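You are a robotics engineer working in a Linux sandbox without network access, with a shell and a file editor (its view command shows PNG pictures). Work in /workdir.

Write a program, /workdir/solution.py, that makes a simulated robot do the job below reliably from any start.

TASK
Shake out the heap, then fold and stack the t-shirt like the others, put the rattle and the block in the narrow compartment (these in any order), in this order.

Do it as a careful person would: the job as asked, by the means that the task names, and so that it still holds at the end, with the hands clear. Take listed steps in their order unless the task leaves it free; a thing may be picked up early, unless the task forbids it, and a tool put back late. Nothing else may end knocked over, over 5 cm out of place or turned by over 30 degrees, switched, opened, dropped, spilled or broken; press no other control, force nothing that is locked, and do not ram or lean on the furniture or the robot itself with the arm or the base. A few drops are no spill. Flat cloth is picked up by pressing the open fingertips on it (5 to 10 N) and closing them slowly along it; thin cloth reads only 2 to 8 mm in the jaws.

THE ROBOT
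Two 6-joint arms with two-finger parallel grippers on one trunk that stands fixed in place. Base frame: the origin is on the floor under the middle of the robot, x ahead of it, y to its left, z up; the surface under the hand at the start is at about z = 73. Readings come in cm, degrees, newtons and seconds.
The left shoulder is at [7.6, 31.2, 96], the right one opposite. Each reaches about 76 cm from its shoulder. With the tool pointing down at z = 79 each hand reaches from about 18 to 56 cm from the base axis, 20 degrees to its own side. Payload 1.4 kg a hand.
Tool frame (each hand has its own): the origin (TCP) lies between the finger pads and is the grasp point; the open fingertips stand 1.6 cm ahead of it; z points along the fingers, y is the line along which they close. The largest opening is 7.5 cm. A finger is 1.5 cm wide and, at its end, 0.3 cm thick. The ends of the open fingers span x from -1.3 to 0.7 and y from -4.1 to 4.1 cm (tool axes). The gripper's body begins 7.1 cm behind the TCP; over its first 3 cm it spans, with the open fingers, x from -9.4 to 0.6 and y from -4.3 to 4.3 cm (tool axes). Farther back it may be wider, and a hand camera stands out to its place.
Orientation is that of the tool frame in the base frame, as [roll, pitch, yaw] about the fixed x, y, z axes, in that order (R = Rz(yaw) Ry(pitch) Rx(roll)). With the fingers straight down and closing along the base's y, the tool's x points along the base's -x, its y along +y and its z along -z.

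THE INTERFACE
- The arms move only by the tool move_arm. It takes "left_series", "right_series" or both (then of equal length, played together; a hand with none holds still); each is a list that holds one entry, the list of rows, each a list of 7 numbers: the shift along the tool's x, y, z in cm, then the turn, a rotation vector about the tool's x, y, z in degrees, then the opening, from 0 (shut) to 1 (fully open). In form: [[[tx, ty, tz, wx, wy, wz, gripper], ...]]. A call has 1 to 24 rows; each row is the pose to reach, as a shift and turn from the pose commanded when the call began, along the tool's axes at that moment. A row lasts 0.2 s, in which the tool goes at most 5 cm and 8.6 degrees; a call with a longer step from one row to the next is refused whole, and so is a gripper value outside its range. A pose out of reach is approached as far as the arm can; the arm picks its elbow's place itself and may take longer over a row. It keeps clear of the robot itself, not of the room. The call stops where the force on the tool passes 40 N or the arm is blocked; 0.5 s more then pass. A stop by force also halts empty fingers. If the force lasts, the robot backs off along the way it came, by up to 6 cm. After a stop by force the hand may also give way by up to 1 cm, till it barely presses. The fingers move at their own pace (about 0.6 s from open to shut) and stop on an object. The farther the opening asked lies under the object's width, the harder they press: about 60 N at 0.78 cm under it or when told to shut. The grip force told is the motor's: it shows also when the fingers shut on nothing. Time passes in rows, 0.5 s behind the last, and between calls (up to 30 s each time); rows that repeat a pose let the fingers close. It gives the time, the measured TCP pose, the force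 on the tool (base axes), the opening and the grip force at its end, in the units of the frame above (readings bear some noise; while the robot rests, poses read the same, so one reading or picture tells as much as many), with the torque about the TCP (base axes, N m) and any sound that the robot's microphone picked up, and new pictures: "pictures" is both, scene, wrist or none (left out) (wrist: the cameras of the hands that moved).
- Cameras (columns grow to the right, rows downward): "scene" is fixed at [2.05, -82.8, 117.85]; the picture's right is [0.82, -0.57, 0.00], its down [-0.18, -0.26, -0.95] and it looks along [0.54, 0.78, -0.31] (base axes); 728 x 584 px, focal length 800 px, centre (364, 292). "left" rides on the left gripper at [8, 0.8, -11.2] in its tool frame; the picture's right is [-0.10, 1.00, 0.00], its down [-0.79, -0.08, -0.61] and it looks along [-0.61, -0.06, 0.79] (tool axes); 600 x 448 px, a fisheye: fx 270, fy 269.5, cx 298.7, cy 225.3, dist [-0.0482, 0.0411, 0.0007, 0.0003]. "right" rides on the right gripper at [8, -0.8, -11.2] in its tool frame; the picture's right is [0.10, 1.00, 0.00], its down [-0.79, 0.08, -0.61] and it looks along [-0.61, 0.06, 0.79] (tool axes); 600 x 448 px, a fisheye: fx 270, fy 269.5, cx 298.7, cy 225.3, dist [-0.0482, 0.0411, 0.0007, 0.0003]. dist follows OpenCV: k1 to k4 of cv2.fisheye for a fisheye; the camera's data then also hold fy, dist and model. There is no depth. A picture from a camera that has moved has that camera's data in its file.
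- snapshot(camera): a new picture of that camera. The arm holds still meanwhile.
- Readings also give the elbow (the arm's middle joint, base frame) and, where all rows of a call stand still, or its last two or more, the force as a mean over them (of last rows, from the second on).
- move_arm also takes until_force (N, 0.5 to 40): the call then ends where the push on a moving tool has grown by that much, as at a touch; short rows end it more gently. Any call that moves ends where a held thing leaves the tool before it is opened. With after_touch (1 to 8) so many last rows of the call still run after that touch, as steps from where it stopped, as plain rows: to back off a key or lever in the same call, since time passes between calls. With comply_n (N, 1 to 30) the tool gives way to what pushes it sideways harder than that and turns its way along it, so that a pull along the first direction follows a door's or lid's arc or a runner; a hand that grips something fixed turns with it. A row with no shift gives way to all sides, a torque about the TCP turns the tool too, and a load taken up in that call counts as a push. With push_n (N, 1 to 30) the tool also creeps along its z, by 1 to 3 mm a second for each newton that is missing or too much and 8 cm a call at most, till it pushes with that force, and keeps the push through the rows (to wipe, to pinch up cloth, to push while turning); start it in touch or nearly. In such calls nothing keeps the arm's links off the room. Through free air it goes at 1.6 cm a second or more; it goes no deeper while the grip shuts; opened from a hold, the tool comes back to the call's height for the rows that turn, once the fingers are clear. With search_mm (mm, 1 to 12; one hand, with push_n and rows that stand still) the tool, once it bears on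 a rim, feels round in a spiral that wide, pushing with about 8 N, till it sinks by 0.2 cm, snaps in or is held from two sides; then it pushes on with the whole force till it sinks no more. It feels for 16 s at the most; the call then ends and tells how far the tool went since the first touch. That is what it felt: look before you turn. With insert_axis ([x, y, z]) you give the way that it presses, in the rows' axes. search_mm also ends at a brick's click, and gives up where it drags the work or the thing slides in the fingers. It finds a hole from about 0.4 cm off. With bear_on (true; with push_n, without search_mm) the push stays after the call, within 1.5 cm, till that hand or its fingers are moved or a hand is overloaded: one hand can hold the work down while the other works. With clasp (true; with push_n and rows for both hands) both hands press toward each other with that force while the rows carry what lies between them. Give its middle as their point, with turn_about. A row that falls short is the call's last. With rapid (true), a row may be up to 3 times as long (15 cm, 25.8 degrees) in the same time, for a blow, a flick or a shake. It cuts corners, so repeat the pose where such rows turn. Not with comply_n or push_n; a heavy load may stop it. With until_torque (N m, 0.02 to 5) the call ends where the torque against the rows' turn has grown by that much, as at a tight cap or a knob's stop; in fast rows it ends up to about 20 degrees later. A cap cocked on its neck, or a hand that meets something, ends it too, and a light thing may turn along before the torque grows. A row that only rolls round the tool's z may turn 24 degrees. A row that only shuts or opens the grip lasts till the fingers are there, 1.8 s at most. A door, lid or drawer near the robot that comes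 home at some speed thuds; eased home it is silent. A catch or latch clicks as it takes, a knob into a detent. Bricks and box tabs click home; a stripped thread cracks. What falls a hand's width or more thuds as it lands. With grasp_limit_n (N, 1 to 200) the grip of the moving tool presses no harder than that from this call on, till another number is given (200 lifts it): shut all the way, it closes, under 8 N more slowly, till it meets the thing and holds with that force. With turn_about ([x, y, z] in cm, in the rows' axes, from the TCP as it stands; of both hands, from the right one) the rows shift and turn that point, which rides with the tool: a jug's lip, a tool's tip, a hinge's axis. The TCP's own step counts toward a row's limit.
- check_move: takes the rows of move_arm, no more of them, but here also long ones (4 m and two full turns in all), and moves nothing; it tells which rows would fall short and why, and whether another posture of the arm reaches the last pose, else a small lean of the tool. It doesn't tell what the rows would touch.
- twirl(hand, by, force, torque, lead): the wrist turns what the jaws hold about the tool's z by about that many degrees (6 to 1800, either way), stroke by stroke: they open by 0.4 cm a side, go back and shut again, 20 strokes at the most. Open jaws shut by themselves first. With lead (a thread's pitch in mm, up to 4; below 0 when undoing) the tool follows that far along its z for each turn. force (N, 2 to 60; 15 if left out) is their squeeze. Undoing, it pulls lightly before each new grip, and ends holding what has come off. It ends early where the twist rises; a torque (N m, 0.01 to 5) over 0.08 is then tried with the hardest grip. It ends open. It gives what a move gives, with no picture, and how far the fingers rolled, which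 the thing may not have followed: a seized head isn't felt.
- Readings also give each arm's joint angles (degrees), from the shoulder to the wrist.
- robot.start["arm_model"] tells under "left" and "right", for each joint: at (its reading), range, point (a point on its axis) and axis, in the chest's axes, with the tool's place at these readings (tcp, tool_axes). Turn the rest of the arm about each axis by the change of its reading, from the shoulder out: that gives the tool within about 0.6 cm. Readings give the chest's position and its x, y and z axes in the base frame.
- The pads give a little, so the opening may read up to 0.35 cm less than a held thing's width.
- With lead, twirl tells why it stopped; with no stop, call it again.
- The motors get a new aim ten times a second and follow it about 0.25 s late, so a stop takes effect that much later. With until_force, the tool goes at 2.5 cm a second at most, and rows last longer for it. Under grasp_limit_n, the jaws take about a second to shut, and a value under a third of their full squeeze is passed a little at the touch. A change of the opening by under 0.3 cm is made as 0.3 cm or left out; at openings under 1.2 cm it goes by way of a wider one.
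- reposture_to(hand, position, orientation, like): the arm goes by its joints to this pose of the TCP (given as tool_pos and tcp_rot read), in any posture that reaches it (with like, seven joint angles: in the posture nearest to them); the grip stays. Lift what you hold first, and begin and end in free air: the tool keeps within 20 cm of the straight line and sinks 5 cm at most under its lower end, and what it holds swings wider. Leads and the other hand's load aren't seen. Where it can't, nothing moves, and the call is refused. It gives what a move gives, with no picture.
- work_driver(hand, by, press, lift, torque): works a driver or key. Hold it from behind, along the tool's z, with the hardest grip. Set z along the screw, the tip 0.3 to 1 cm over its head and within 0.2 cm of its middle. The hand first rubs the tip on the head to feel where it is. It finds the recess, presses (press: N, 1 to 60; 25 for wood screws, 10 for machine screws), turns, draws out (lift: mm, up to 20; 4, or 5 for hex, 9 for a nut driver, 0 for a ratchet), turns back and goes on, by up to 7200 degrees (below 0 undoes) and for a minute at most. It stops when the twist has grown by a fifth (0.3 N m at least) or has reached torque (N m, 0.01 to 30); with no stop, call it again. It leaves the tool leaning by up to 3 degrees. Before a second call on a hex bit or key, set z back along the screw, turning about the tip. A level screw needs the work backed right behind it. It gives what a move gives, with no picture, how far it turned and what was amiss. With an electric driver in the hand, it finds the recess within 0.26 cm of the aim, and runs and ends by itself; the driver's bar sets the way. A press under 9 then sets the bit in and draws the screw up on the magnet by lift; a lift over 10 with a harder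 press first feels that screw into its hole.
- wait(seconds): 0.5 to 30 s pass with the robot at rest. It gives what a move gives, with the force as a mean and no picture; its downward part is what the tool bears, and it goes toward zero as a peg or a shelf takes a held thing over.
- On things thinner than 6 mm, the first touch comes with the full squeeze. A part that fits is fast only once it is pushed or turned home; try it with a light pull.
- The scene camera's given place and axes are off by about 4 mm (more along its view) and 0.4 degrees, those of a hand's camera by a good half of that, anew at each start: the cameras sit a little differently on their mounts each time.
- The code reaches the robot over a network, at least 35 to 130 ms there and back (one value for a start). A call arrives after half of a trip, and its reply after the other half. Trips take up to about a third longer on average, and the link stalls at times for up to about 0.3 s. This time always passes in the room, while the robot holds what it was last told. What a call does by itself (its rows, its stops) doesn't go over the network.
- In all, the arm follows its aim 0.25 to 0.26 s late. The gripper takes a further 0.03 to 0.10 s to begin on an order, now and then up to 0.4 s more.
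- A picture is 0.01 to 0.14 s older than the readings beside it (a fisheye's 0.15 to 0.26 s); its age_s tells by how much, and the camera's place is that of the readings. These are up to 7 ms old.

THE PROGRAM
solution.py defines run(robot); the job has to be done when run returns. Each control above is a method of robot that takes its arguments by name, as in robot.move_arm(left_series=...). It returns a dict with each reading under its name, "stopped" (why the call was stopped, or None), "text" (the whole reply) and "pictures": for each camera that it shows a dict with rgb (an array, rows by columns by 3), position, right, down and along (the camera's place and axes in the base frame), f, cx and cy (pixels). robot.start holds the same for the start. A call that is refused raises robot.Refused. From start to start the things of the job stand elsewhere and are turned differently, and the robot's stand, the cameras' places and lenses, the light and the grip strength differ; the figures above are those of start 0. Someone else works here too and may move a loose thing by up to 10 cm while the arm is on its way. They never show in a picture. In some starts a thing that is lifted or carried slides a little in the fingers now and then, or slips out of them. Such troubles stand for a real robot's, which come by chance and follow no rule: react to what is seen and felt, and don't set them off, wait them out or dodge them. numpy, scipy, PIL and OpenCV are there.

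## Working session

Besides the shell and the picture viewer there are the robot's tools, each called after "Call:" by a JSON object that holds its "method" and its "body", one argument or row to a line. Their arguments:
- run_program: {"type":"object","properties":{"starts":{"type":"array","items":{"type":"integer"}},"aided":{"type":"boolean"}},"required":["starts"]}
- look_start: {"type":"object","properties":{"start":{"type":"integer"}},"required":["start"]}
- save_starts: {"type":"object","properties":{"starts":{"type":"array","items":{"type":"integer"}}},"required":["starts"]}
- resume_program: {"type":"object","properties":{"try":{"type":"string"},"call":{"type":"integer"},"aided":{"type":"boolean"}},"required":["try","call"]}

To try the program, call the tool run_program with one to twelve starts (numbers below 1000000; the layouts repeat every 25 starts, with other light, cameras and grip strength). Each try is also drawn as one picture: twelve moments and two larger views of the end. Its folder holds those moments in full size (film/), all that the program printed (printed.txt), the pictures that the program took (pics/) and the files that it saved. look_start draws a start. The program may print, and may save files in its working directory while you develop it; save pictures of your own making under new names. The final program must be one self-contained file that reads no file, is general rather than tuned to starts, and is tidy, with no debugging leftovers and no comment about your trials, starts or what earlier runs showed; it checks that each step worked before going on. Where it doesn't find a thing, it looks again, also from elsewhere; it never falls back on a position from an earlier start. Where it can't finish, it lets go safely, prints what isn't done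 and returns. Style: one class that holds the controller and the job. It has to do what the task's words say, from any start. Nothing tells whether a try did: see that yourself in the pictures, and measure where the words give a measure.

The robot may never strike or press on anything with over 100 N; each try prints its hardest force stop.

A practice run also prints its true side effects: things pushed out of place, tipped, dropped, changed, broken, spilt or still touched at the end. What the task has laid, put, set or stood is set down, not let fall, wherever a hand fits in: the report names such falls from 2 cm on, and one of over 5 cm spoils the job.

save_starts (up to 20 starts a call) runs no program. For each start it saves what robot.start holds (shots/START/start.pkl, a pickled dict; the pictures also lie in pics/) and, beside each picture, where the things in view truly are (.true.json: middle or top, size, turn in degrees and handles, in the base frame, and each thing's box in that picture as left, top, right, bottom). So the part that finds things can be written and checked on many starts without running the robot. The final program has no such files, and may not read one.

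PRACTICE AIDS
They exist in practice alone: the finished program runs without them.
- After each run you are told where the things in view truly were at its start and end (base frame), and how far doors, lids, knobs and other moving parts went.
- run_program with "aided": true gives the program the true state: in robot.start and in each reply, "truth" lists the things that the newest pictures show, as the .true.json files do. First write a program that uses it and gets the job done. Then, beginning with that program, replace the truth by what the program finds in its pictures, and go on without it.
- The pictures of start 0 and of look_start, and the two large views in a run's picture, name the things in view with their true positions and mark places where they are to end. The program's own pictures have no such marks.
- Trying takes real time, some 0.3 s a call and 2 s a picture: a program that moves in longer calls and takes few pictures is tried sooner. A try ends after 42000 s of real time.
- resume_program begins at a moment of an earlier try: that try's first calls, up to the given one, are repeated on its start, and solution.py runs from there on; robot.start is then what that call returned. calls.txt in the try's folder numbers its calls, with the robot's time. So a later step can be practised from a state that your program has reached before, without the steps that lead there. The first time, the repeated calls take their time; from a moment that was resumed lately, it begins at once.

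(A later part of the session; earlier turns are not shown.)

```bash
cd /workdir/dev; ls; wc -l s/*.py; ls ../runs | tail -30
```

```text
ab.py
base.py
base_old.py
bc.py
bd.py
big.py
build.sh
bv.py
bz.py
cal.pkl
cal2.py
cal3.py
cal4.py
calib.py
cam.py
cb.py
cu.py
cu2.py
cu3.py
cuts.py
dall.sh
data.py
dry.py
dry2.py
e.py
e1.py
e10.py
e11.py
e12.py
e13.py
e14.py
e15.py
e2.py
e3.py
e4.py
e5.py
e6.py
e7.py
e8.py
e9.py
ed.py
ev.py
fh.py
fin.py
fr.py
fr2.py
fv.py
gp.py
hc.py
heap.py
hf.py
hg.py
k1.py
lay.py
layouts.pkl
lg.py
lib.py
mklay.py
multi.py
nk.py
oe.py
oe2.py
ol.py
om.py
pd.py
pick.py
pk.py
pm.py
ps.py
px.py
rsy.py
s
s020
s021
s022
s023
s024
s025
s026
s027
s028
s029
s030
s031
se.py
seg.py
seq.py
sf.py
show.py
sm.py
sp.py
sq.py
sv.py
sz.py
t.py
t1.py
t10.py
t11.py
t12.py
t13.py
t14.py
t15.py
t16.py
t17.py
t18.py
t19.py
t2.py
t20.py
t21.py
t22.py
t23.py
t24.py
t25.py
t26.py
t27.py
t28.py
t29.py
t3.py
t30.py
t31.py
t32.py
t33.py
t34.py
t35.py
t36.py
t37.py
t38.py
t39.py
t4.py
t40.py
t41.py
t5.py
t6.py
t7.py
t8.py
t9.py
tab.py
tb.py
tcal.py
theap.py
tl.py
tm.py
tops.py
ts.py
ttab.py
ttip.py
ty.py
var.py
var0.py
vis.py
wrap.py
  596 s/p1.py
  273 s/p2.py
  746 s/p3.py
 1615 total
029_start86
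029_start87
029_start90
029_start91
029_start92
029_start93
030_start100
030_start103
030_start104
030_start105
030_start107
030_start108
030_start111
030_start112
030_start114
030_start115
030_start117
030_start118
031_start108
031_start110
031_start113
031_start116
031_start120
031_start121
031_start123
031_start124
031_start126
031_start127
031_start133
031_start144
```

```bash
cd /workdir/dev; cat s/p1.py
```

```text
"""Shake out, fold and stack a baby t-shirt, then put a rattle and a block in the tray.

Lengths are in cm and angles in degrees, in the base frame. A hand's pose is the
point between its fingertips together with the rotation matrix of its tool frame.
"""
from contextlib import suppress
from types import SimpleNamespace

import cv2
import numpy as np
from scipy.optimize import least_squares
from scipy.spatial.transform import Rotation

HANDS = ("left", "right")
SIDE = {"left": 1, "right": -1}
OTHER = {"left": "right", "right": "left"}
UP = np.array([0, 0, 1.0])
FAR = 999 * UP
DOWN = np.diag([-1.0, 1.0, -1.0])

# The robot. Points on a hand are given in tool axes, from its fingertips.
ROOT = {hand: np.array([6.0, 30.0 * SIDE[hand], 96.0]) for hand in HANDS}
JOINT_LOW = np.array([-145.0, -85, 5, -85, -84, -115])
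JOINT_HIGH = np.array([145.0, 115, 170, 85, 84, 115])
FRICTION = np.array([0.12, 0.29, 0.16, 0.23, 0.2, 0.17])
TCP = np.array([0.3, 0, -1.6])
WRIST = np.array([-4.1, 0, -18.23])
FINGER_BALLS = np.array([[-2, 2.8, -5], [-2, -2.8, -5]])
HAND_BALLS = np.array([*FINGER_BALLS, [-8.1, 2.5, -8.9], [-8.1, -2.5, -8.9], [-4.1, 3.2, -10.6], [-4.1, -3.2, -10.6],
                       [-4.1, 0, -14.1], [-4.1, 0, -18.6], [8.8, 0, -13.4]])
CAMERA_BALL = len(HAND_BALLS) - 1
BALL_RADII = np.array([1.8, 1.8, 1.3, 1.3, 2.2, 2.2, 3.2, 3.5, 1.5, 3.7, 4.5, 5, 5, 5, 5])
BEAM = (np.array([4.0, 0, 83]), np.eye(3), np.array([12.0, 44, 3]))
BEAM_OUTLINE = (BEAM[0], np.array([1.0, 0, 0]), 2 * BEAM[2])
JAWS = 7.5
NO_ROOM = 450

# The things. Flat sizes are (depth away from the robot, width).
TABLE_Z, RIM_Z, PILE_Z = 73.0, 75.6, 77.4
TABLE_SIZE = np.array([52.0, 120.0])
TRAY_SIZE = np.array([34.5, 25.0])
PILE_SIZE = np.array([19.9, 18.0])
PILE_IN_TRAY, COMPARTMENT_IN_TRAY = -4.9, 12.9
MIDDLE_Z = {"rattle": 74.6, "block": 74.9, "heap": 75.0, "pile": PILE_Z}
TOYS = ("rattle", "block")
TOY_SIZE = {"rattle": np.array([11.4, 3.8, 3.3]), "block": np.array([3.8, 3.8, 3.8])}
TOY_OPENING = {"rattle": 0.55, "block": 0.9}
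TOY_IN_COMPARTMENT = {"rattle": 3.9, "block": -6.4}
HALF_SHIRT = np.array([(4.8, 0), (14.6, 0), (14.6, 8), (14.6, 16), (20, 22.8), (23, 29), (13, 35), (4.8, 38.5)])
SHIRT = np.vstack([HALF_SHIRT, HALF_SHIRT[::-1] * [-1, 1]])
COLLAR_OUTLINE = np.array([(0, 0.2), (2, 0.4), (3.5, 0.9), (4.5, 1.4), (5.5, 1.0), (7, 0.1)])
STROKES = [SimpleNamespace(start=(-2.8, 10), end=(-5, 39), z=74.05, opens=[(-6, 34.5), (-11, 31)]),
           SimpleNamespace(start=(-2, 15), end=(21, 33.5), z=74.38, opens=[(11, 31), (17, 27)]),
           SimpleNamespace(start=(2, 21.5), end=(6.5, 38), z=74.05, opens=[(6, 34.5)]),
           SimpleNamespace(start=(0, 17), end=(-21, 33.5), z=74.38, opens=[(-16, 26)])]

# The plan view on which pictures are measured.
CELLS_PER_CM = 4
GRID = np.stack(np.meshgrid(np.arange(-40, 120, 1 / CELLS_PER_CM), np.arange(-120, 100, 1 / CELLS_PER_CM),
                            [0], indexing="ij"), -1)[:, :, 0].astype(np.float32)


def unit(v):
    return v / (np.linalg.norm(v, axis=-1, keepdims=True) + 1e-12)


def length(v):
    """Horizontal length."""
    return np.hypot(v[..., 0], v[..., 1])


def azimuth(v):
    return np.degrees(np.arctan2(v[..., 1], v[..., 0]))


def toward(angle):
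    """Horizontal unit vector with this azimuth."""
    angle = np.radians(angle)
    return np.stack([np.cos(angle), np.sin(angle), 0 * angle], -1)


def left_of(v):
    return np.cross(UP, v)


def at(point, z):
    """The same point at another height."""
    return point * np.array([1, 1, 0]) + z * UP


def nearer(point, middle, radius):
    """The point, drawn level toward a middle till it lies within a radius of it."""
    return point - unit(at(point - middle, 0)) * max(0, length(point - middle) - radius)


def wrap(angle, period=360):
    return (angle + period / 2) % period - period / 2


def turn(axes, *angles):
    """Rotation matrices for turns about fixed axes, one after the other."""
    angles = np.stack(np.broadcast_arrays(*angles), -1)
    turns = Rotation.from_euler(axes, angles.reshape(-1, len(axes)), degrees=True)
    return turns.as_matrix().reshape(*angles.shape[:-1], 3, 3)


def about(vector):
    return Rotation.from_rotvec(vector, degrees=True).as_matrix()


def rotation_vector(matrix):
    return Rotation.from_matrix(matrix).as_rotvec(degrees=True)


def tool(yaw, lean, spin=0):
    """Fingers down, spun about themselves, then leaning toward the azimuth yaw."""
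    return turn("zyz", spin, -np.asarray(lean), yaw) @ DOWN


def combinations(*choices):
    return [axis.ravel() for axis in np.meshgrid(*choices, indexing="ij")]


def spot(frame, right, ahead, z=TABLE_Z):
    """A point given in a flat frame, which is a pair of origin and direction ahead."""
    origin, along = frame
    return at(origin + np.asarray(ahead)[..., None] * along - np.asarray(right)[..., None] * left_of(along), z)


def within(frame, points):
    """How far points lie to the right and ahead in a flat frame."""
    origin, along = frame
    return (origin - points) @ left_of(along), (points - origin) @ along


def ring(middle, radius):
    return middle + radius * toward(np.arange(0, 360, 45))


def corners(middle, along, size):
    """Corners of a flat rectangle, in order round it."""
    return np.array([middle + (along * i * size[0] + left_of(along) * j * size[1]) / 2
                     for i, j in ((1, 1), (1, -1), (-1, -1), (-1, 1))])


def perimeter(polygon, count):
    """About so many points round a polygon."""
    return np.concatenate(np.linspace(polygon, np.roll(polygon, 1, 0), count // len(polygon), endpoint=False))


def outside(points, middle, along, size):
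    """How far points lie outside a flat rectangle; negative inside it."""
    x = np.abs(((points - middle) * along).sum(-1)) - size[0] / 2
    y = np.abs(((points - middle) * left_of(along)).sum(-1)) - size[1] / 2
    return np.hypot(np.maximum(x, 0), np.maximum(y, 0)) + np.minimum(np.maximum(x, y), 0)


def farthest(points, direction, band=0.5):
    """The middle of a shape's outermost end in a direction."""
    direction = unit(direction)
    reach = points @ direction
    middle = points[reach > reach.max() - band].mean(0)
    return middle + direction * (reach.max() - middle @ direction)


def strain(margins):
    """A cost that grows fast as any of the margins, in cm, runs out."""
    return np.exp(-np.array(margins) / 2).sum(0)


def hover(tips, rots):
    """Where a hand waits before a grip, with the thing in its camera's view."""
    return tips - 6 * rots[..., 2] + 4 * UP


def forward(q):
    """Pose of an ideal arm's hand, from the arm's root."""
    q2, q3, q4 = np.radians(np.cumsum(q[1:4]) - [0, 90, 180])
    out = 2 + 26.4 * np.sin(q2) + 24.5 * np.cos(q3) + 6 * np.sin(q3) - 7.4 * np.sin(q4)
    up = 26.4 * np.cos(q2) - 24.5 * np.sin(q3) + 6 * np.cos(q3) - 7.4 * np.cos(q4)
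    rot = turn("yz", np.degrees(q4), q[0]) @ turn("zx", q[5], q[4]) @ DOWN
    return toward(q[0]) * out + UP * up - rot @ WRIST, rot


def inverse(tips, rots):
    """Joint angles of an ideal arm for a stack of poses, and whether the arm is long enough."""
    wrist = tips + rots @ WRIST
    yaw = np.arctan2(wrist[:, 1], wrist[:, 0])
    c, s, m = np.cos(yaw)[:, None], np.sin(yaw)[:, None], rots @ DOWN
    out, side, up = c * m[:, 0] + s * m[:, 1], c * m[:, 1] - s * m[:, 0], m[:, 2]
    pitch = np.arctan2(out[:, 2], up[:, 2])
    roll, spin = np.arcsin(np.clip(-side[:, 2], -1, 1)), np.arctan2(side[:, 0], side[:, 1])
    r, z = length(wrist) - 2 + 7.4 * np.sin(pitch), wrist[:, 2] + 7.4 * np.cos(pitch)
    upper, lower = 26.4, np.hypot(24.5, 6)
    stretch = (r * r + z * z - upper ** 2 - lower ** 2) / (2 * upper * lower)
    bend = np.arccos(np.clip(stretch, -1, 1))
    q2 = np.arctan2(r, z) - np.arctan2(lower * np.sin(bend), upper + lower * np.cos(bend))
    q3 = bend + np.arctan2(6, 24.5)
    q = np.degrees(np.stack([yaw, q2, q3, wrap(pitch - q2 - q3 + np.pi, 2 * np.pi), roll, spin], 1))
    return q, (np.abs(stretch) < 0.945) & (length(wrist) > 11)


def sag(q):
    """How far the joints give under the arm's weight, which their readings don't show."""
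    q = np.radians(q.T)
    return np.array([0 * q[0], 0.7 * np.sin(q[1]), 0 * q[2], np.sin(q[1] + q[2] + q[3]),
                     -0.6 * np.sin(q[4]), 0 * q[5]]).T


def arm_balls(tips, rots, q):
    """Middles of the balls that cover a hand and its forearm, from the arm's root."""
    out, q2 = toward(q[:, 0]), np.radians(q[:, 1:2])
    pitch = np.radians(q[:, 1:4].sum(1, keepdims=True) - 180)
    wrist = tips + rots @ WRIST
    joint = wrist + 7.4 * (np.sin(pitch) * out + np.cos(pitch) * UP)
    motor = wrist + 5.3 * (np.cos(pitch) * out - np.sin(pitch) * UP)
    elbow = (2 + 26.4 * np.sin(q2)) * out + 26.4 * np.cos(q2) * UP
    hand = np.atleast_2d(tips)[:, None] + HAND_BALLS @ rots.transpose(0, 2, 1)
    arm = np.stack([motor, joint, (2 * joint + elbow) / 3, (joint + 2 * elbow) / 3, elbow, 0.6 * elbow], 1)
    return np.concatenate([hand, arm], 1)


def arms_gap(balls, others):
    """The least gap between two arms' balls."""
    squares = ((balls ** 2).sum(-1)[..., None] + (others ** 2).sum(-1)[..., None, :]
               - 2 * balls @ np.swapaxes(others, -1, -2))
    return (np.sqrt(np.abs(squares)) - BALL_RADII[:, None] - BALL_RADII).min((-2, -1))


def lens(picture, angle):
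    """Distance from a picture's centre, in focal lengths, at which a ray at this angle (rad) lands."""
    if "dist" not in picture:
        return np.tan(np.minimum(angle, 1.4))
    return angle * np.polyval([*picture["dist"][::-1], 1], angle * angle)


def to_pixels(picture, rays):
    off = length(rays) + 1e-9
    scale = picture["f"] * lens(picture, np.arctan2(off, rays[..., 2])) / off
    return (rays[..., :2] * scale[..., None] + [picture["cx"], picture["cy"]]).astype(np.float32)


def to_rays(picture, pixels):
    off = (pixels - np.array([picture["cx"], picture["cy"]])) / picture["f"]
    angles = np.linspace(0, 1.4, 200)
    angle = np.interp(length(off), lens(picture, angles), angles)[..., None]
    return np.concatenate([unit(off) * np.sin(angle), np.cos(angle)], -1)


def commonest(values, low, high):
    counts, edges = np.histogram(values, 60, (low, high))
    return edges[np.convolve(counts, np.hanning(9), "same").argmax():][:2].mean()


def morph(mask, operation, radius):
    disc = cv2.getStructuringElement(cv2.MORPH_ELLIPSE, (2 * radius + 1,) * 2)
    return cv2.morphologyEx(mask.astype(np.uint8), operation, disc) > 0


def outlines(mask):
    """The outlines of a mask's patches, the largest first."""
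    found = cv2.findContours(mask.astype(np.uint8), cv2.RETR_EXTERNAL, cv2.CHAIN_APPROX_NONE)[0]
    return [outline[:, 0] for outline in sorted(found, key=cv2.contourArea, reverse=True)]


def filled(shape, patches):
    return cv2.drawContours(np.zeros(shape, np.uint8), patches, -1, 1, -1) > 0


def grown(seeds, mask):
    """The patches of a mask that hold a seed."""
    labels = cv2.connectedComponents(mask.astype(np.uint8))[1]
    return mask & np.isin(labels, labels[seeds & mask])


def centroid(outline):
    """Middle and area of a flat outline."""
    moments = cv2.moments(outline[:, :2].astype(np.float32))
    area = moments["m00"] + 1e-9
    return np.array([moments["m10"] / area, moments["m01"] / area, outline[0, 2]]), area


def fit_rectangle(evidence, size, around, angles):
    """Middle and direction of the rectangle, near a point, across whose edges evidence falls off most."""
    steps = np.arange(-0.85 * max(size), 0.85 * max(size), 1 / CELLS_PER_CM)
    near = np.hypot(steps, steps[:, None]) < 0.3 * max(size)
    fits = []
    for angle in angles:
        along, across = toward(angle), toward(angle + 90)
        first = (around + steps[0] * (along + across) - GRID[0, 0]) * CELLS_PER_CM
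        turned = cv2.warpAffine(evidence.astype(np.float32), np.c_[across, along, first][1::-1],
                                (len(steps),) * 2, flags=cv2.INTER_LINEAR | cv2.WARP_INVERSE_MAP)
        inner, exact, outer = (cv2.boxFilter(turned, -1, [int(side * CELLS_PER_CM) | 1 for side in size[::-1] + more],
                                             normalize=False, borderType=cv2.BORDER_CONSTANT) for more in (-6, 0, 6))
        score = cv2.GaussianBlur(2.05 * exact - inner - outer, (0, 0), 2) * near
        i, j = np.unravel_index(score.argmax(), score.shape)
        fits.append((score[i, j], at(around, 0) + steps[i] * along + steps[j] * across, along))
    return max(fits, key=lambda fit: fit[0])[1:]


class GiftPacker:
    """The controller and the job. A step that finds it has failed raises RuntimeError."""

    def __init__(self, robot):
        self.robot = robot
        self.troubles = RuntimeError, robot.Refused
        self.reading = robot.start
        self.aim = {hand: self.read_pose(hand) for hand in HANDS}
        self.aim_in_doubt = False
        self.opening = {hand: min(1.0, self.width(hand) / JAWS) for hand in HANDS}
        self.joint_error = {hand: np.zeros(6) for hand in HANDS}
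        self.root = dict(ROOT)
        self.mount = {hand: self.camera_mount(hand) for hand in HANDS}
        self.glare = dict.fromkeys(HANDS, 0.0)
        self.table = None
        self.tray = None
        self.home = None
        self.heap = None
        self.toys = {}
        self.stacked = False
        self.deviations = turn("zxy", *combinations(range(-90, 91, 15), range(-45, 46, 15), range(-98, 43, 7)))

    # ---- The arms ----

    def read_pose(self, hand):
        rot = turn("xyz", *self.reading[hand + "_tcp_rot"])
        return self.reading[hand + "_tool_pos"] - rot @ TCP, rot

    def width(self, hand):
        return self.reading[hand + "_grip_width"]

    def joints(self, hand, measured=False):
        tip, rot = self.read_pose(hand) if measured else self.aim[hand]
        return inverse(tip - ROOT[hand], rot[None])[0][0]

    def pose(self, hand, q=None):
        """Where a hand truly is at these joint readings (by default, the commanded ones)."""
        q = self.joints(hand) if q is None else q
        tip, rot = forward(q + self.joint_error[hand] + sag(q))
        return tip + self.root[hand], rot

    def measured(self, hand):
        return self.pose(hand, self.joints(hand, measured=True))[0]

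    def room(self, hand, tips, rots):
        """For a stack of true poses: joint readings, the arm's balls, and their clearance."""
        true_q, reached = inverse(tips - self.root[hand], rots)
        q = true_q - self.joint_error[hand] - sag(true_q)
        balls = self.root[hand] + arm_balls(tips - self.root[hand], rots, true_q)
        gap = balls[..., 2] - TABLE_Z - 0.5
        gap[:, CAMERA_BALL] = np.minimum(gap[:, CAMERA_BALL], np.linalg.norm(balls[:, CAMERA_BALL] - ROOT[hand], axis=1) - 11)
        boxes = [(*BEAM, 3.8)]
        if self.table is not None:
            gap = np.minimum(gap, self.from_wall(balls) - 1.0)
        if self.tray is not None:
            axes = turn("z", azimuth(self.tray[1]))
            boxes += [(spot(self.tray, 0, 0), axes, [*TRAY_SIZE / 2, 3.5], 0.7),
                      (spot(self.tray, 0, PILE_IN_TRAY), axes, [*PILE_SIZE / 2, 4.5 + 3.5 * self.stacked], 0.7)]
        boxes += [(middle, turn("z", azimuth(along)), TOY_SIZE[name] / 2, 0.7) for name, (middle, along) in self.toys.items()]
        for middle, axes, half, margin in boxes:
            beyond = np.maximum(np.abs((balls - middle) @ axes) - half, 0)
            gap = np.minimum(gap, np.linalg.norm(beyond, axis=2) - margin)
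        reached &= np.all((q >= JOINT_LOW) & (q <= JOINT_HIGH), 1)
        return q, balls, np.where(reached, (gap - BALL_RADII)[:, len(FINGER_BALLS):].min(1), -99.0)

    def from_wall(self, points):
        return (self.table[0] - points) @ self.table[1] + TABLE_SIZE[0] / 2

    def balls(self, hand):
        tip, rot = self.pose(hand)
        return self.room(hand, tip, rot[None])[1][0]

    def postures(self, hand, poses, others):
        """Joint readings and balls along poses, whose rotations may bend to stay in reach and clear."""
        last, total, trail = self.joints(hand)[None], np.zeros(1), []
        for (tip, rot), other in zip(poses, others):
            heading = turn("z", azimuth(tip - ROOT[hand]))
            rots = heading @ self.deviations @ (heading.T @ rot)
            q, balls, gap = self.room(hand, tip, rots)
            if gap.max() < -1.5:
                raise RuntimeError(f"the {hand} arm has no room at {np.round(tip)}")
            off = 3 - np.einsum("nij,ij->n", rots, rot)
            cost = off + 100 * np.minimum(gap, 0) ** 2 + np.minimum(arms_gap(balls, other) - 4, 0) ** 2 * 5
            if len(trail) == len(poses) - 1:
                cost += 20 * off + 20 * (off > 1e-6)
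            best = np.argsort(cost)[:200]
            moves = total + 4 * (np.radians(q[best, None] - last) ** 2).sum(2)
            trail.append((q[best], balls[best], moves.argmin(1)))
            last, total = q[best], moves.min(1) + cost[best]
        choice, chosen = total.argmin(), []
        for q, balls, before in reversed(trail):
            chosen.insert(0, (q[choice], balls[choice]))
            choice = before[choice]
        return [np.array(column) for column in zip(*chosen)]

    def send(self, rows, **options):
        """Command each hand's list of poses, as they are read. Returns whether all were reached."""
        count = len(next(iter(rows.values())))
        for first in range(0, count, 24):
            series = {}
            for hand, poses in rows.items():
                tip0, rot0 = self.aim[hand]
                series[hand + "_series"] = [[
                    np.r_[rot0.T @ (tip + rot @ TCP - tip0) - TCP, rotation_vector(rot0.T @ rot),
                          self.opening[hand]].tolist() for tip, rot in poses[first:first + 24]]]
            self.reading = self.robot.move_arm(**series, **options)
            short = {key.split()[0]: str(note) for key, note in self.reading.items() if "out of reach" in key}
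            cut = self.reading["stopped"] or any("short by 0.0 cm" not in note for note in short.values())
            for hand, poses in rows.items():
                (tip, rot), read = poses[first:first + 24][-1], self.read_pose(hand)
                kept = read[1] if hand in short else rot
                self.aim[hand] = read if cut else (tip + (rot - kept) @ TCP, kept)
            self.aim_in_doubt |= bool(cut or short)
            if self.reading["stopped"]:
                self.aim = {hand: self.read_pose(hand) for hand in HANDS}
                raise RuntimeError(f"a move was stopped: {self.reading['stopped']}")
            if cut:
                return False
        return True

    def drive(self, courses, step, swivel=8.0):
        """Go through joint readings, ahead of the joints' friction, by at most step cm and swivel degrees a row."""
        courses = {hand: np.vstack([self.joints(hand), q]) for hand, q in courses.items()}
        marks = np.arange(len(next(iter(courses.values()))))
        for q in courses.values():
            q[1:-1] += FRICTION * np.tanh(q[2:] - q[1:-1])

        def poses(hand, times):
            between = np.array([np.interp(times, marks, joint) for joint in courses[hand].T]).T
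            heights = np.interp(times, marks, [forward(q)[0][2] for q in courses[hand]])
            return [(ROOT[hand] + at(tip, z), rot) for (tip, rot), z in zip(map(forward, between), heights)]

        times, need = np.linspace(0, marks[-1], 6 * marks[-1] + 1), 1e-6
        for hand in courses:
            tips, rots = map(np.array, zip(*poses(hand, times)))
            swivels = rotation_vector(rots[1:] @ rots[:-1].transpose(0, 2, 1))
            need = np.maximum(need, np.linalg.norm([np.diff(tips, axis=0) / step, swivels / swivel], axis=2).max(0))
        rows = np.r_[0, np.cumsum(need)]
        times = np.interp(np.linspace(0, rows[-1], int(np.ceil(rows[-1])) + 1)[1:], rows, times)
        if not self.send({hand: poses(hand, times) for hand in courses}):
            if swivel < 3:
                raise RuntimeError("an arm could not follow its way")
            nearest = sum(np.abs(q - self.joints(hand)).sum(1) for hand, q in courses.items()).argmin()
            self.drive({hand: q[min(nearest + 1, marks[-1]):] for hand, q in courses.items()}, step * 0.6, swivel * 0.6)

    def trace(self, stations, step=4.5):
        """Move in straight lines through stations, each a dict of the hands' true poses."""
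        last = {hand: self.pose(hand) for hand in stations[0]}
        dense = {hand: [] for hand in last}
        for station in stations:
            changes = {hand: (tip - last[hand][0], rotation_vector(rot @ last[hand][1].T))
                       for hand, (tip, rot) in station.items()}
            count = 1 + int(max(np.linalg.norm([shift / 7, swivel / 25], axis=1).max()
                                for shift, swivel in changes.values()))
            for hand, (shift, swivel) in changes.items():
                dense[hand] += [(self.within_reach(hand, last[hand][0] + shift * t), about(swivel * t) @ last[hand][1])
                                for t in np.arange(1, count + 1) / count]
            last = station
        order = sorted(dense, key=lambda hand: -max(length(tip - ROOT[hand]) for tip, _ in dense[hand]))
        others = [self.balls(OTHER[order[0]]) + FAR * (len(order) - 1)] * len(dense[order[0]])
        courses = {}
        for hand in order + order[:len(order) - 1]:
            courses[hand], others = self.postures(hand, dense[hand], others)
        self.drive(courses, step)

    def within_reach(self, hand, tip, margin=2):
        """The nearest point that the hand gets to, with a margin to the wall."""
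        if self.table is not None:
            tip = tip - self.table[1] * max(0, margin - self.from_wall(tip))
        return nearer(tip, self.root[hand], np.interp(tip[2], [74, 90, 105, 115], [72.5, 76, 76, 73.5]))

    def ground(self, point, radius=0):
        """Height of the table, or of the pile if that lies within a radius of the point."""
        if self.tray is None or outside(point, *self.pile(), PILE_SIZE) > radius:
            return TABLE_Z
        return PILE_Z + 3 * self.stacked

    def pile(self):
        return spot(self.tray, 0, PILE_IN_TRAY), self.tray[1]

    def route(self, ends, lead, height):
        """Close stations between joint readings, over what lies between. With a lead, that side's hand goes first."""
        count = 3 * (1 + int((1 + abs(lead)) * max(np.abs(b - a).max() for a, b in ends.values()) / 18))
        stations = [{} for _ in range(count)]
        for hand, (a, b) in ends.items():
            start, end = self.pose(hand, a)[0], self.pose(hand, b)[0]
            clear = min(height, min(start[2], end[2]) + length(end - start))
            times = (1 + abs(lead)) * np.arange(1, count + 1) / count + min(0, lead * SIDE[hand])
            for station, t in zip(stations, np.clip(times, 0, 1)):
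                tip, rot = self.pose(hand, a + (b - a) * t)
                if 0 < t < 1:
                    tip = self.within_reach(hand, at(tip, max(tip[2], clear, self.ground(tip, 12) + 5)), 8)
                station[hand] = tip, rot
        return stations

    def apart(self, station):
        """The gap between the arms at a station; a hand that it doesn't name stays where it is."""
        poses = {hand: station.get(hand) or self.pose(hand) for hand in HANDS}
        return arms_gap(*(self.room(hand, tip, rot[None])[1][0] for hand, (tip, rot) in poses.items()))

    def travel(self, goals, height=91):
        """Go to poses in free air, joint by joint, with the timing that keeps the arms apart."""
        ends = {hand: (self.joints(hand), self.postures(hand, [goal], [self.balls(hand) + FAR])[0][0])
                for hand, goal in goals.items()}
        routes = []
        for lead in (0, 0.5, -0.5, 1, -1) if len(goals) == 2 else (0,):
            stations = self.route(ends, lead, height)
            routes.append((min(map(self.apart, stations)), stations[2::3]))
            if routes[-1][0] > min(8, self.apart({}), self.apart(stations[-1])) - 0.5:
                break
        self.trace(max(routes, key=lambda route: route[0])[1])
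        if self.aim_in_doubt and any([self.regain(hand) for hand in goals]):
            self.trace([goals])

    def regain(self, hand):
        """If a free hand isn't where it was sent, as may happen after a cut move, count on from where it is."""
        (tip, rot), read = self.aim[hand], self.read_pose(hand)
        astray = np.linalg.norm(read[0] - tip) > 1 or np.linalg.norm(rotation_vector(read[1] @ rot.T)) > 2
        if astray:
            self.aim[hand] = read
        return astray

    def ease(self, hand):
        """Back an arm away from whatever it has come too close to."""
        for _ in range(4):
            q = self.joints(hand) + np.stack(combinations(*[(0, -5, 5)] * 4, [0], [0]), 1)
            tips, rots = map(np.array, zip(*(self.pose(hand, joints) for joints in q)))
            _, balls, gap = self.room(hand, tips, rots)
            score = (np.minimum(arms_gap(balls, self.balls(OTHER[hand])), 7) + np.minimum(gap, 0.5)
                     + np.minimum(tips[:, 2] - tips[0, 2], 0) - 0.05 * np.linalg.norm(tips - tips[0], axis=1))
            if score.argmax() == 0:
                break
            self.drive({hand: q[[score.argmax()]]}, 2.5)

    def reach(self, goals):
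        """Travel to goals, with a hand that has none out of the way."""
        idle = [hand for hand in HANDS
                if hand not in goals and np.linalg.norm(self.pose(hand)[0] - self.rest(hand)[0]) > 5]
        if goals or idle:
            self.travel({**goals, **{hand: self.rest(hand) for hand in idle}})

    @staticmethod
    def rest(hand):
        return ROOT[hand] + 22 * toward(25 * SIDE[hand]) + 7 * UP, tool(25 * SIDE[hand], 20)

    def shift(self, hands, *offsets, step=4.0):
        """Move hands through offsets from where they are, as far as possible without turning them."""
        poses = {hand: self.pose(hand) for hand in hands}
        self.trace([{hand: (tip + offset, rot) for hand, (tip, rot) in poses.items()} for offset in offsets], step)

    def jaws(self, hands, opening):
        self.opening.update({hand: opening for hand in hands})
        self.send({hand: [self.aim[hand]] for hand in hands})

    def settle(self, tips):
        """Make up for the soft joints, so that the fingertips rest where they should."""
        self.trace([{hand: (self.pose(hand)[0] + np.clip(tip - self.measured(hand), -1.2, 1.2), self.pose(hand)[1])
                     for hand, tip in tips.items()}])

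    def crowding(self, hand, points, rots):
        """For each rotation, a cost that rises with a twisted wrist and with lack of room at the points."""
        rooms = [self.room(hand, point, rots) for point in points]
        return 0.1 * np.abs(rooms[0][0][:, 5]) - 100 * np.minimum(np.min([gap for _, _, gap in rooms], 0), 0)

    def choose(self, options):
        """Given each hand's (points, rotations, costs), the best rotations with the arms apart, and their cost."""
        costs, rots, balls = [], [], []
        for hand, (points, candidates, cost) in options.items():
            cost = cost + self.crowding(hand, points, candidates)
            best = np.argsort(cost)[np.unique(np.geomspace(1, max(1, np.sum(cost < 400)), 200).astype(int)) - 1]
            costs.append(cost[best])
            rots.append(candidates[best])
            balls.append([self.room(hand, point[best] if point.ndim > 1 else point, candidates[best])[1] for point in points])
        total = costs[0]
        if len(options) == 2:
            gap = np.min([arms_gap(mine[:, None], other) for mine, other in zip(*balls)], 0)
            total = costs[0][:, None] + costs[1] + 20 * np.maximum(4.5 - gap, 0) ** 2
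        chosen = np.unravel_index(total.argmin(), total.shape)
        return {hand: candidates[i] for hand, candidates, i in zip(options, rots, chosen)}, total.min()

    def bent(self, hand, points, rot, hinge):
        """Options for a hand that holds cloth: near a rotation, turning about the hinge rather than twisting it."""
        heading = turn("z", azimuth(points[0] - ROOT[hand]))
        turns = heading @ self.deviations @ heading.T
        twist = np.degrees(np.arccos(np.clip(turns @ hinge @ hinge, -1, 1)))
        return points, turns @ rot, twist ** 2 / 50 + 0.3 * np.linalg.norm(rotation_vector(turns), axis=1)

    @staticmethod
    def level(point, closing, slack, lean, outward=0 * UP):
        """Options for jaws that close level, about along the azimuth closing, with their middle outward of a point."""
        side, off, leans = combinations((90, -90), range(-slack, slack + 1, 5), range(-30, 51, 4))
        rots = tool(closing + side + off, leans)
        tips = point + rots[:, :, 1] * (rots[:, :, 1] @ outward)[:, None]
        cost = 0.5 * np.abs(leans - lean) + 10 * np.maximum(leans - 42, 0) + 60 * (off / max(slack, 1)) ** 2
        return [tips, tips + 7.3 * UP], rots, cost
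```

```bash
cd /workdir/dev; cat s/p2.py
```

```text
    # ---- Seeing ----

    def camera_mount(self, hand):
        """The place and axes of a hand's camera, in tool axes."""
        picture, (tip, rot) = self.reading["pictures"][hand], self.read_pose(hand)
        return (picture["position"] - tip) @ rot, np.array([picture[key] for key in ("right", "down", "along")]) @ rot

    def camera(self, view):
        (eye, axes), (tip, rot) = self.mount[view.hand], self.pose(view.hand, view.joints)
        return tip + rot @ eye, axes @ rot.T

    def on_plane(self, view, pixels, z):
        eye, axes = self.camera(view)
        rays = to_rays(view.picture, pixels) @ axes
        return eye + rays * (z - eye[2]) / np.minimum(rays[..., 2:], -1e-3)

    def from_above(self, view, z, *masks):
        """Masks of a picture on the plan view, for things at height z."""
        eye, axes = self.camera(view)
        pixels = to_pixels(view.picture, (GRID + np.float32(z * UP - eye)) @ np.float32(axes.T))
        return [cv2.remap(mask.astype(np.float32), pixels, None, cv2.INTER_LINEAR) > 0.5 for mask in masks]

    def unhidden(self, view, pixels):
        """The part of a picture in which neither the hand nor the robot's beam is in the way."""
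        free = np.ones(pixels.shape[:2], np.uint8)
        eye, axes = self.mount[view.hand]
        free[length(pixels - [view.picture["cx"], view.picture["cy"]]) > 290] = 0
        free[296:, 100:500] = 0
        for side in (1, -1):
            finger = np.array([[x, side * (self.width(view.hand) / 2 + y), z]
                               for xs, ys, z in (((-1.2, 1.2), (-0.3, 0.7), 0.3), ((-9.3, 1.1), (-0.3, 3), -8.7))
                               for x in xs for y in ys])
            cv2.fillConvexPoly(free, cv2.convexHull(np.int32(to_pixels(view.picture, (finger - eye) @ axes.T))), 0)
        for z in (80, 83, 86):
            if z < self.camera(view)[0][2]:
                free[outside(self.on_plane(view, pixels, z), *BEAM_OUTLINE) < 1] = 0
        return free > 0

    def interpret(self, hand, picture):
        """Sort a picture's pixels by their colour against that of the table, which is grey."""
        view = SimpleNamespace(hand=hand, picture=picture, joints=self.joints(hand, measured=True))
        pixels = np.dstack(np.indices(picture["rgb"].shape[:2])[::-1])
        ground = self.on_plane(view, pixels, TABLE_Z)
        view.seen = self.unhidden(view, pixels)
        zone = view.seen & (length(ground) < 72 if self.table is None else outside(ground, *self.table, TABLE_SIZE) < 0)
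        zone = zone if zone.sum() > 500 else view.seen
        logs = np.log(cv2.GaussianBlur(picture["rgb"].astype(np.float32), (0, 0), 1.0) + 6)
        light, red, blue = logs[..., 1], logs[..., 0] - logs[..., 1], logs[..., 2] - logs[..., 1]
        green = -0.62 * red - 0.38 * blue
        lit = zone & (light > np.percentile(light[zone], 95) - 0.9) & (logs.min(2) < np.log(250))
        grey = lit & (np.abs(green - commonest(green[lit & (red - blue < 0.3)], -0.12, 0.075)) < 0.02)
        grey = grey & (red - blue < np.percentile((red - blue)[grey], 15) + 0.06) if grey.any() else zone
        view.glare = max(0, abs(np.exp(np.median(light[grey])) - 127) - 63)
        light, red, blue, green = (channel - np.median(channel[grey]) for channel in (light, red, blue, green))
        bright = view.seen & (light > -1.6)
        view.table = view.seen & (np.abs(red) < 0.06) & (np.abs(blue) < 0.06) & (np.abs(light + 0.15) < 0.5)
        view.warm = red - blue > 0.035
        clipped, cool = logs > np.log(250), (red < -0.02) & (blue < 0.1)
        sure = cool & (green > 0.07) | clipped[..., 1] & (red < -0.035)
        paled = green > np.interp(light - np.percentile(light[zone], 99), [-0.16, -0.04], [0.07, 0.015])
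        view.cloth = grown(sure, bright & (sure | cool & paled & ~clipped[..., 0]))
        view.blue = bright & (blue - red > 0.45) & (blue > 0.1)
        view.red = bright & (red > 0.3) & (red + blue > 0.05)
        view.reddish = bright & (red > 0.11)
        view.wood = bright & (red > 0.08) & (blue < -0.17) & ~view.red
        view.pink = bright & (red > 0.11) & (red + blue > 0.03) & (light > -0.6)
        return view

    def look(self, hands):
        """Fresh views from resting hands; the best of a few where they are badly exposed."""
        views = {hand: [] for hand in hands}
        for _ in range(3):
            self.send({hand: [self.aim[hand]] for hand in hands}, pictures="wrist")
            for hand in hands:
                views[hand].append(self.interpret(hand, self.reading["pictures"][hand]))
                self.glare[hand] += 0.3 * (views[hand][-1].glare - self.glare[hand])
            best = [min(views[hand], key=lambda view: view.glare) for hand in hands]
            if all(view.glare < 20 for view in best):
                break
        return best

    def viewpoint(self, hand, points):
        """The cost and pose of a hand's steepest and closest free view of a polygon."""
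        points = perimeter(points, 32)
        picture, (eye, axes) = self.robot.start["pictures"][hand], self.mount[hand]
        middle = (points.max(0) + points.min(0)) / 2
        heading = azimuth(middle - ROOT[hand])
        back, height, roll, spin = combinations(range(-16, 57, 8), range(20, 57, 4), range(-24, 25, 12), range(-120, 121, 15))
        eyes = middle - back[:, None] * toward(heading) + height[:, None] * UP
        rots = turn("z", heading) @ turn("xzy", roll, spin, -np.degrees(np.arctan2(back, height))) @ DOWN @ turn("y", 16)
        tips = eyes - rots @ eye
        q, _, gap = self.room(hand, tips, rots)
        blocked = (gap < 1) | (self.from_wall(tips) < 4) | (tips[:, 2] < 88) | (q[:, 2] < 42)
        x, y = (to_pixels(picture, (points - eyes[:, None]) @ rots @ axes.T) - [picture["cx"], picture["cy"]]).T
        spare = np.min([y + 220, 285 - np.hypot(x, y), np.clip(1.7 * np.abs(x) - 85, -47, 70) - y], (0, 1))
        cost = (np.maximum(20 - spare, 0) + 30 * np.abs(back) / height + 0.3 * height
                + 0.1 * np.abs(roll) + 0.04 * np.abs(spin) + 1e3 * blocked)
        return cost.min(), (tips[cost.argmin()], rots[cost.argmin()])

    def view_of(self, points, hands=HANDS):
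        options = {hand: self.viewpoint(hand, points) for hand in hands}
        hand = min(hands, key=lambda hand: options[hand][0] + 0.7 * self.glare[hand])
        self.opening[hand] = 0.0
        self.reach({hand: options[hand][1]})
        return self.look([hand])[0]

    def survey(self, sweep=0):
        """Views over all that lies before the robot; another sweep looks from other places."""
        views = []
        self.opening = dict.fromkeys(HANDS, 0.0)
        for stop in (((10, 20), (35, 25)), ((-15, 30), (-5, 25)), ((-40, 25), (-35, 5))):
            self.travel({hand: (ROOT[hand] + 23 * toward(heading - 12 * sweep) + (12 - 4 * sweep) * UP,
                                tool(heading - 12 * sweep, lean, 25 * sweep)) for hand, (heading, lean) in zip(HANDS, stop)})
            views += self.look(HANDS)
        return views

    def patches(self, view, mask, z, ground=None):
        """Outlines, at height z, of the patches that are wholly in view and lie on the given ground."""
        found = []
        for outline in outlines(mask)[:8]:
            patch = filled(mask.shape, [cv2.convexHull(outline)])
            ring = morph(patch, cv2.MORPH_DILATE, 7) & ~morph(patch, cv2.MORPH_DILATE, 3)
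            inside = outline.min() > 1 and np.all(outline.max(0) < np.array(mask.shape[::-1]) - 2)
            whole = inside and len(outline) > 12 and view.seen[morph(patch, cv2.MORPH_DILATE, 2)].all()
            if whole and (ground is None or ground[ring].mean() > 0.35):
                found.append(self.on_plane(view, outline, z))
        return [outline for outline in found if self.table is None
                or outside(outline.mean(0), *self.table, TABLE_SIZE) < 2]

    def see_rattle(self, view, ground):
        """Middle and direction of the rattle, whose ends are two blue knobs."""
        knobs = map(centroid, self.patches(view, morph(view.blue, cv2.MORPH_CLOSE, 1), MIDDLE_Z["rattle"], ground))
        knobs = [middle for middle, area in knobs if 4 < area < 60]
        pairs = [(a, b) for i, a in enumerate(knobs) for b in knobs[:i] if 5.5 < length(a - b) < 11.5]
        return next((((a + b) / 2, unit(a - b)) for a, b in pairs), None)

    def see_block(self, view, ground):
        """Middle and direction of the block: what its outline covers at both its foot and its top."""
        eye, z = self.camera(view)[0], MIDDLE_Z["block"]
        blurred = self.patches(view, morph(grown(view.red, view.reddish), cv2.MORPH_CLOSE, 3), z, view.table)
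        for outline in blurred + self.patches(view, morph(view.red, cv2.MORPH_CLOSE, 3), z, ground):
            foot, top = (cv2.convexHull(np.float32(outline + (eye - outline) * rise / (eye[2] - z))[:, :2].copy())
                         for rise in (-1.8, 1.8))
            area, square = cv2.intersectConvexConvex(foot, top)
            if 7 < area < 30:
                _, sides, angle = cv2.minAreaRect(square)
                if max(sides) < 1.7 * min(sides):
                    rays = unit(outline - eye)
                    ray = rays.max(0) + rays.min(0)
                    return eye + ray * (z - eye[2]) / ray[2], toward(angle)
        return None

    def see_toys(self, view, ground):
        found = {"rattle": self.see_rattle(view, ground), "block": self.see_block(view, ground)}
        return {name: toy for name, toy in found.items() if toy is not None}

    def landmarks(self, view):
        found = {name: toy[0] for name, toy in self.see_toys(view, view.table).items()}
        for name, mask in (("heap", view.cloth), ("pile", view.pink)):
            for middle, area in map(centroid, self.patches(view, morph(mask, cv2.MORPH_OPEN, 1), MIDDLE_Z[name])[:2]):
                if 180 < area < 520:
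                    found[name] = middle
        return {name: middle for name, middle in found.items() if length(middle) < 110}

    def calibrate(self, views):
        """Find the joints' offsets that make all views agree on where the things lie."""
        sights = []
        for view in views:
            eye, axes = self.camera(view)
            sights.append({name: (middle, axes @ unit(middle - eye)) for name, middle in self.landmarks(view).items()})
        names = sorted({name for sight in sights for name in sight})
        guesses = [np.median([sight[name][0] for sight in sights if name in sight], 0) for name in names]
        usual = np.array([0.0, 45, 75, 60, 0, 0])
        spread = np.r_[[0.5, 0.7, 0.9, 2.7, 1.2, 2.0, 0.35, 0.3, 0.25] * 2, [20] * 2 * len(names)]

        def misfit(scaled):
            x = scaled * spread
            for hand, errors in zip(HANDS, (x[:9], x[9:18])):
                self.joint_error[hand] = errors[:6]
                self.root[hand] = ROOT[hand] + errors[6:] + forward(usual)[0] - forward(usual + errors[:6] + sag(usual))[0]
            places = {name: guess + np.r_[shift, 0] for name, guess, shift in zip(names, guesses, x[18:].reshape(-1, 2))}
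            misses = [scaled]
            for view, sight in zip(views, sights):
                eye, axes = self.camera(view)
                for name, (_, ray) in sight.items():
                    miss = np.degrees(axes @ unit(places[name] - eye) - ray) / (0.25 if name in TOYS else 0.5)
                    misses.append(miss / (1 + miss @ miss / 9) ** 0.4)
            return np.concatenate(misses)

        misfit(least_squares(misfit, np.zeros(len(spread)), ftol=1e-4, max_nfev=40).x)
        return dict(zip(names, guesses))

    def see_table(self, views, around):
        """Middle of the table and the direction of the wall behind it."""
        top = seen = 0
        for view in views:
            masks = self.from_above(view, TABLE_Z, view.table & ~view.warm | view.cloth | view.blue, view.seen)
            top, seen = top + masks[0], seen + masks[1]
        evidence = (2 * top - seen) / np.maximum(seen, 1.5)
        rough = azimuth(fit_rectangle(evidence, TABLE_SIZE, around, range(-84, 85, 4))[1])
        return fit_rectangle(evidence, TABLE_SIZE, around, rough + np.arange(-3, 3.1, 0.5))

    def see_tray(self, views):
        """Middle of the tray and the direction of its narrow compartment, or None."""
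        evidence = wood = pile = 0
        for view in views:
            body = morph(view.wood | view.pink | view.red, cv2.MORPH_OPEN, 1)
            foot, bare_foot = self.from_above(view, TABLE_Z, body, view.table)
            top, bare_top, wooden, soft = self.from_above(view, RIM_Z, body, view.table, view.wood, view.pink | view.cloth)
            evidence = evidence + 1.0 * (foot & top) - 1.0 * (bare_foot | bare_top)
            wood, pile = wood | wooden, pile | soft
        solid = morph((evidence > 0) & (outside(GRID, *self.table, TABLE_SIZE) < -0.5), cv2.MORPH_CLOSE, 3)
        body = filled(solid.shape, [cv2.convexHull(outline) for outline in outlines(solid)[:1]])
        wood, pile = GRID[body & (wood > 0)], GRID[body & (pile > 0)]
        if min(len(wood), len(pile)) < 40 * CELLS_PER_CM ** 2:
            return None
        evidence = np.where(body & (evidence >= 0), 1.0, -1.0 * (evidence < 0) * ~morph(body, cv2.MORPH_ERODE, 8))
        rough = azimuth(wood.mean(0) - pile.mean(0))
        rough = azimuth(fit_rectangle(evidence, TRAY_SIZE, GRID[body].mean(0), rough + np.arange(-60, 61, 5))[1])
        return fit_rectangle(evidence, TRAY_SIZE, GRID[body].mean(0), rough + np.arange(-4, 4.1, 0.5))

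    def see_cloth(self, area, z, hands=HANDS):
        """The points of the plan view that the shirt covers, taking its edges to lie at height z."""
        for _ in range(3):
            view = self.view_of(area, hands)
            mask, seen = self.from_above(view, z, view.cloth, view.seen)
            parts = outlines(morph(mask & (outside(GRID, *self.table, TABLE_SIZE) < 2), cv2.MORPH_OPEN, 1))
            mask = filled(mask.shape, [part for part in parts if cv2.contourArea(part) > 0.15 * cv2.contourArea(parts[0])])
            found = mask.sum() > 120 * CELLS_PER_CM ** 2
            if found and seen[morph(mask, cv2.MORPH_DILATE, 1)].all():
                break
            area = 1.25 * (area - area.mean(0)) + at((GRID[mask] if found else area).mean(0), z)
        if not found:
            raise RuntimeError("the shirt is not in view")
        return GRID[mask].astype(float)

    def see_pile(self, view):
        """Middle and direction of the pile's top shirt, or of its place in the tray where glare hides it."""
        expected = self.pile()
        pink, seen = self.from_above(view, PILE_Z, view.pink, view.seen)
        evidence = (2.0 * pink - seen) * (outside(GRID, *expected, PILE_SIZE) < 6)
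        if np.count_nonzero(evidence > 0) < 265 * CELLS_PER_CM ** 2:
            return expected
        body = fit_rectangle(evidence, PILE_SIZE - 1, expected[0], azimuth(expected[1]) + np.arange(-8, 9, 1))
        return spot(body, 0, 0.4), body[1]

    def note_toys(self, views):
        """Remember where the toys lie on the table, each from the steepest view of it."""
        sights = [(length(toy[0] - self.camera(view)[0]), name, toy)
                  for view in views for name, toy in self.see_toys(view, view.table).items()]
        self.toys.update({name: toy for _, name, toy in sorted(sights, key=lambda sight: -sight[0])})

    def take_stock(self):
        """Calibrate the arms and find the table, the heap, the tray and the toys."""
        views = []
        for sweep in (0, 1, -1):
            views += self.survey(sweep)
            things = self.calibrate(views)
            if "heap" in things:
                self.table = self.see_table(views, things["heap"])
                self.tray = self.see_tray(views)
                self.note_toys(views)
            if self.tray is not None and len(self.toys) == len(TOYS):
                break
        if self.tray is None:
            raise RuntimeError("the heap or the tray was not found")
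        close = self.view_of(at(corners(*self.tray, TRAY_SIZE + 6), RIM_Z), ["right"])
        views += [close] + [self.view_of(ring(things["heap"], 16), [hand]) for hand in HANDS[::-1]]
        self.heap = self.calibrate(views).get("heap", things["heap"])
        self.table = self.see_table(views, self.heap)
        self.home = self.tray = self.see_tray([close]) or self.see_tray(views) or self.tray
        self.note_toys(views)
```

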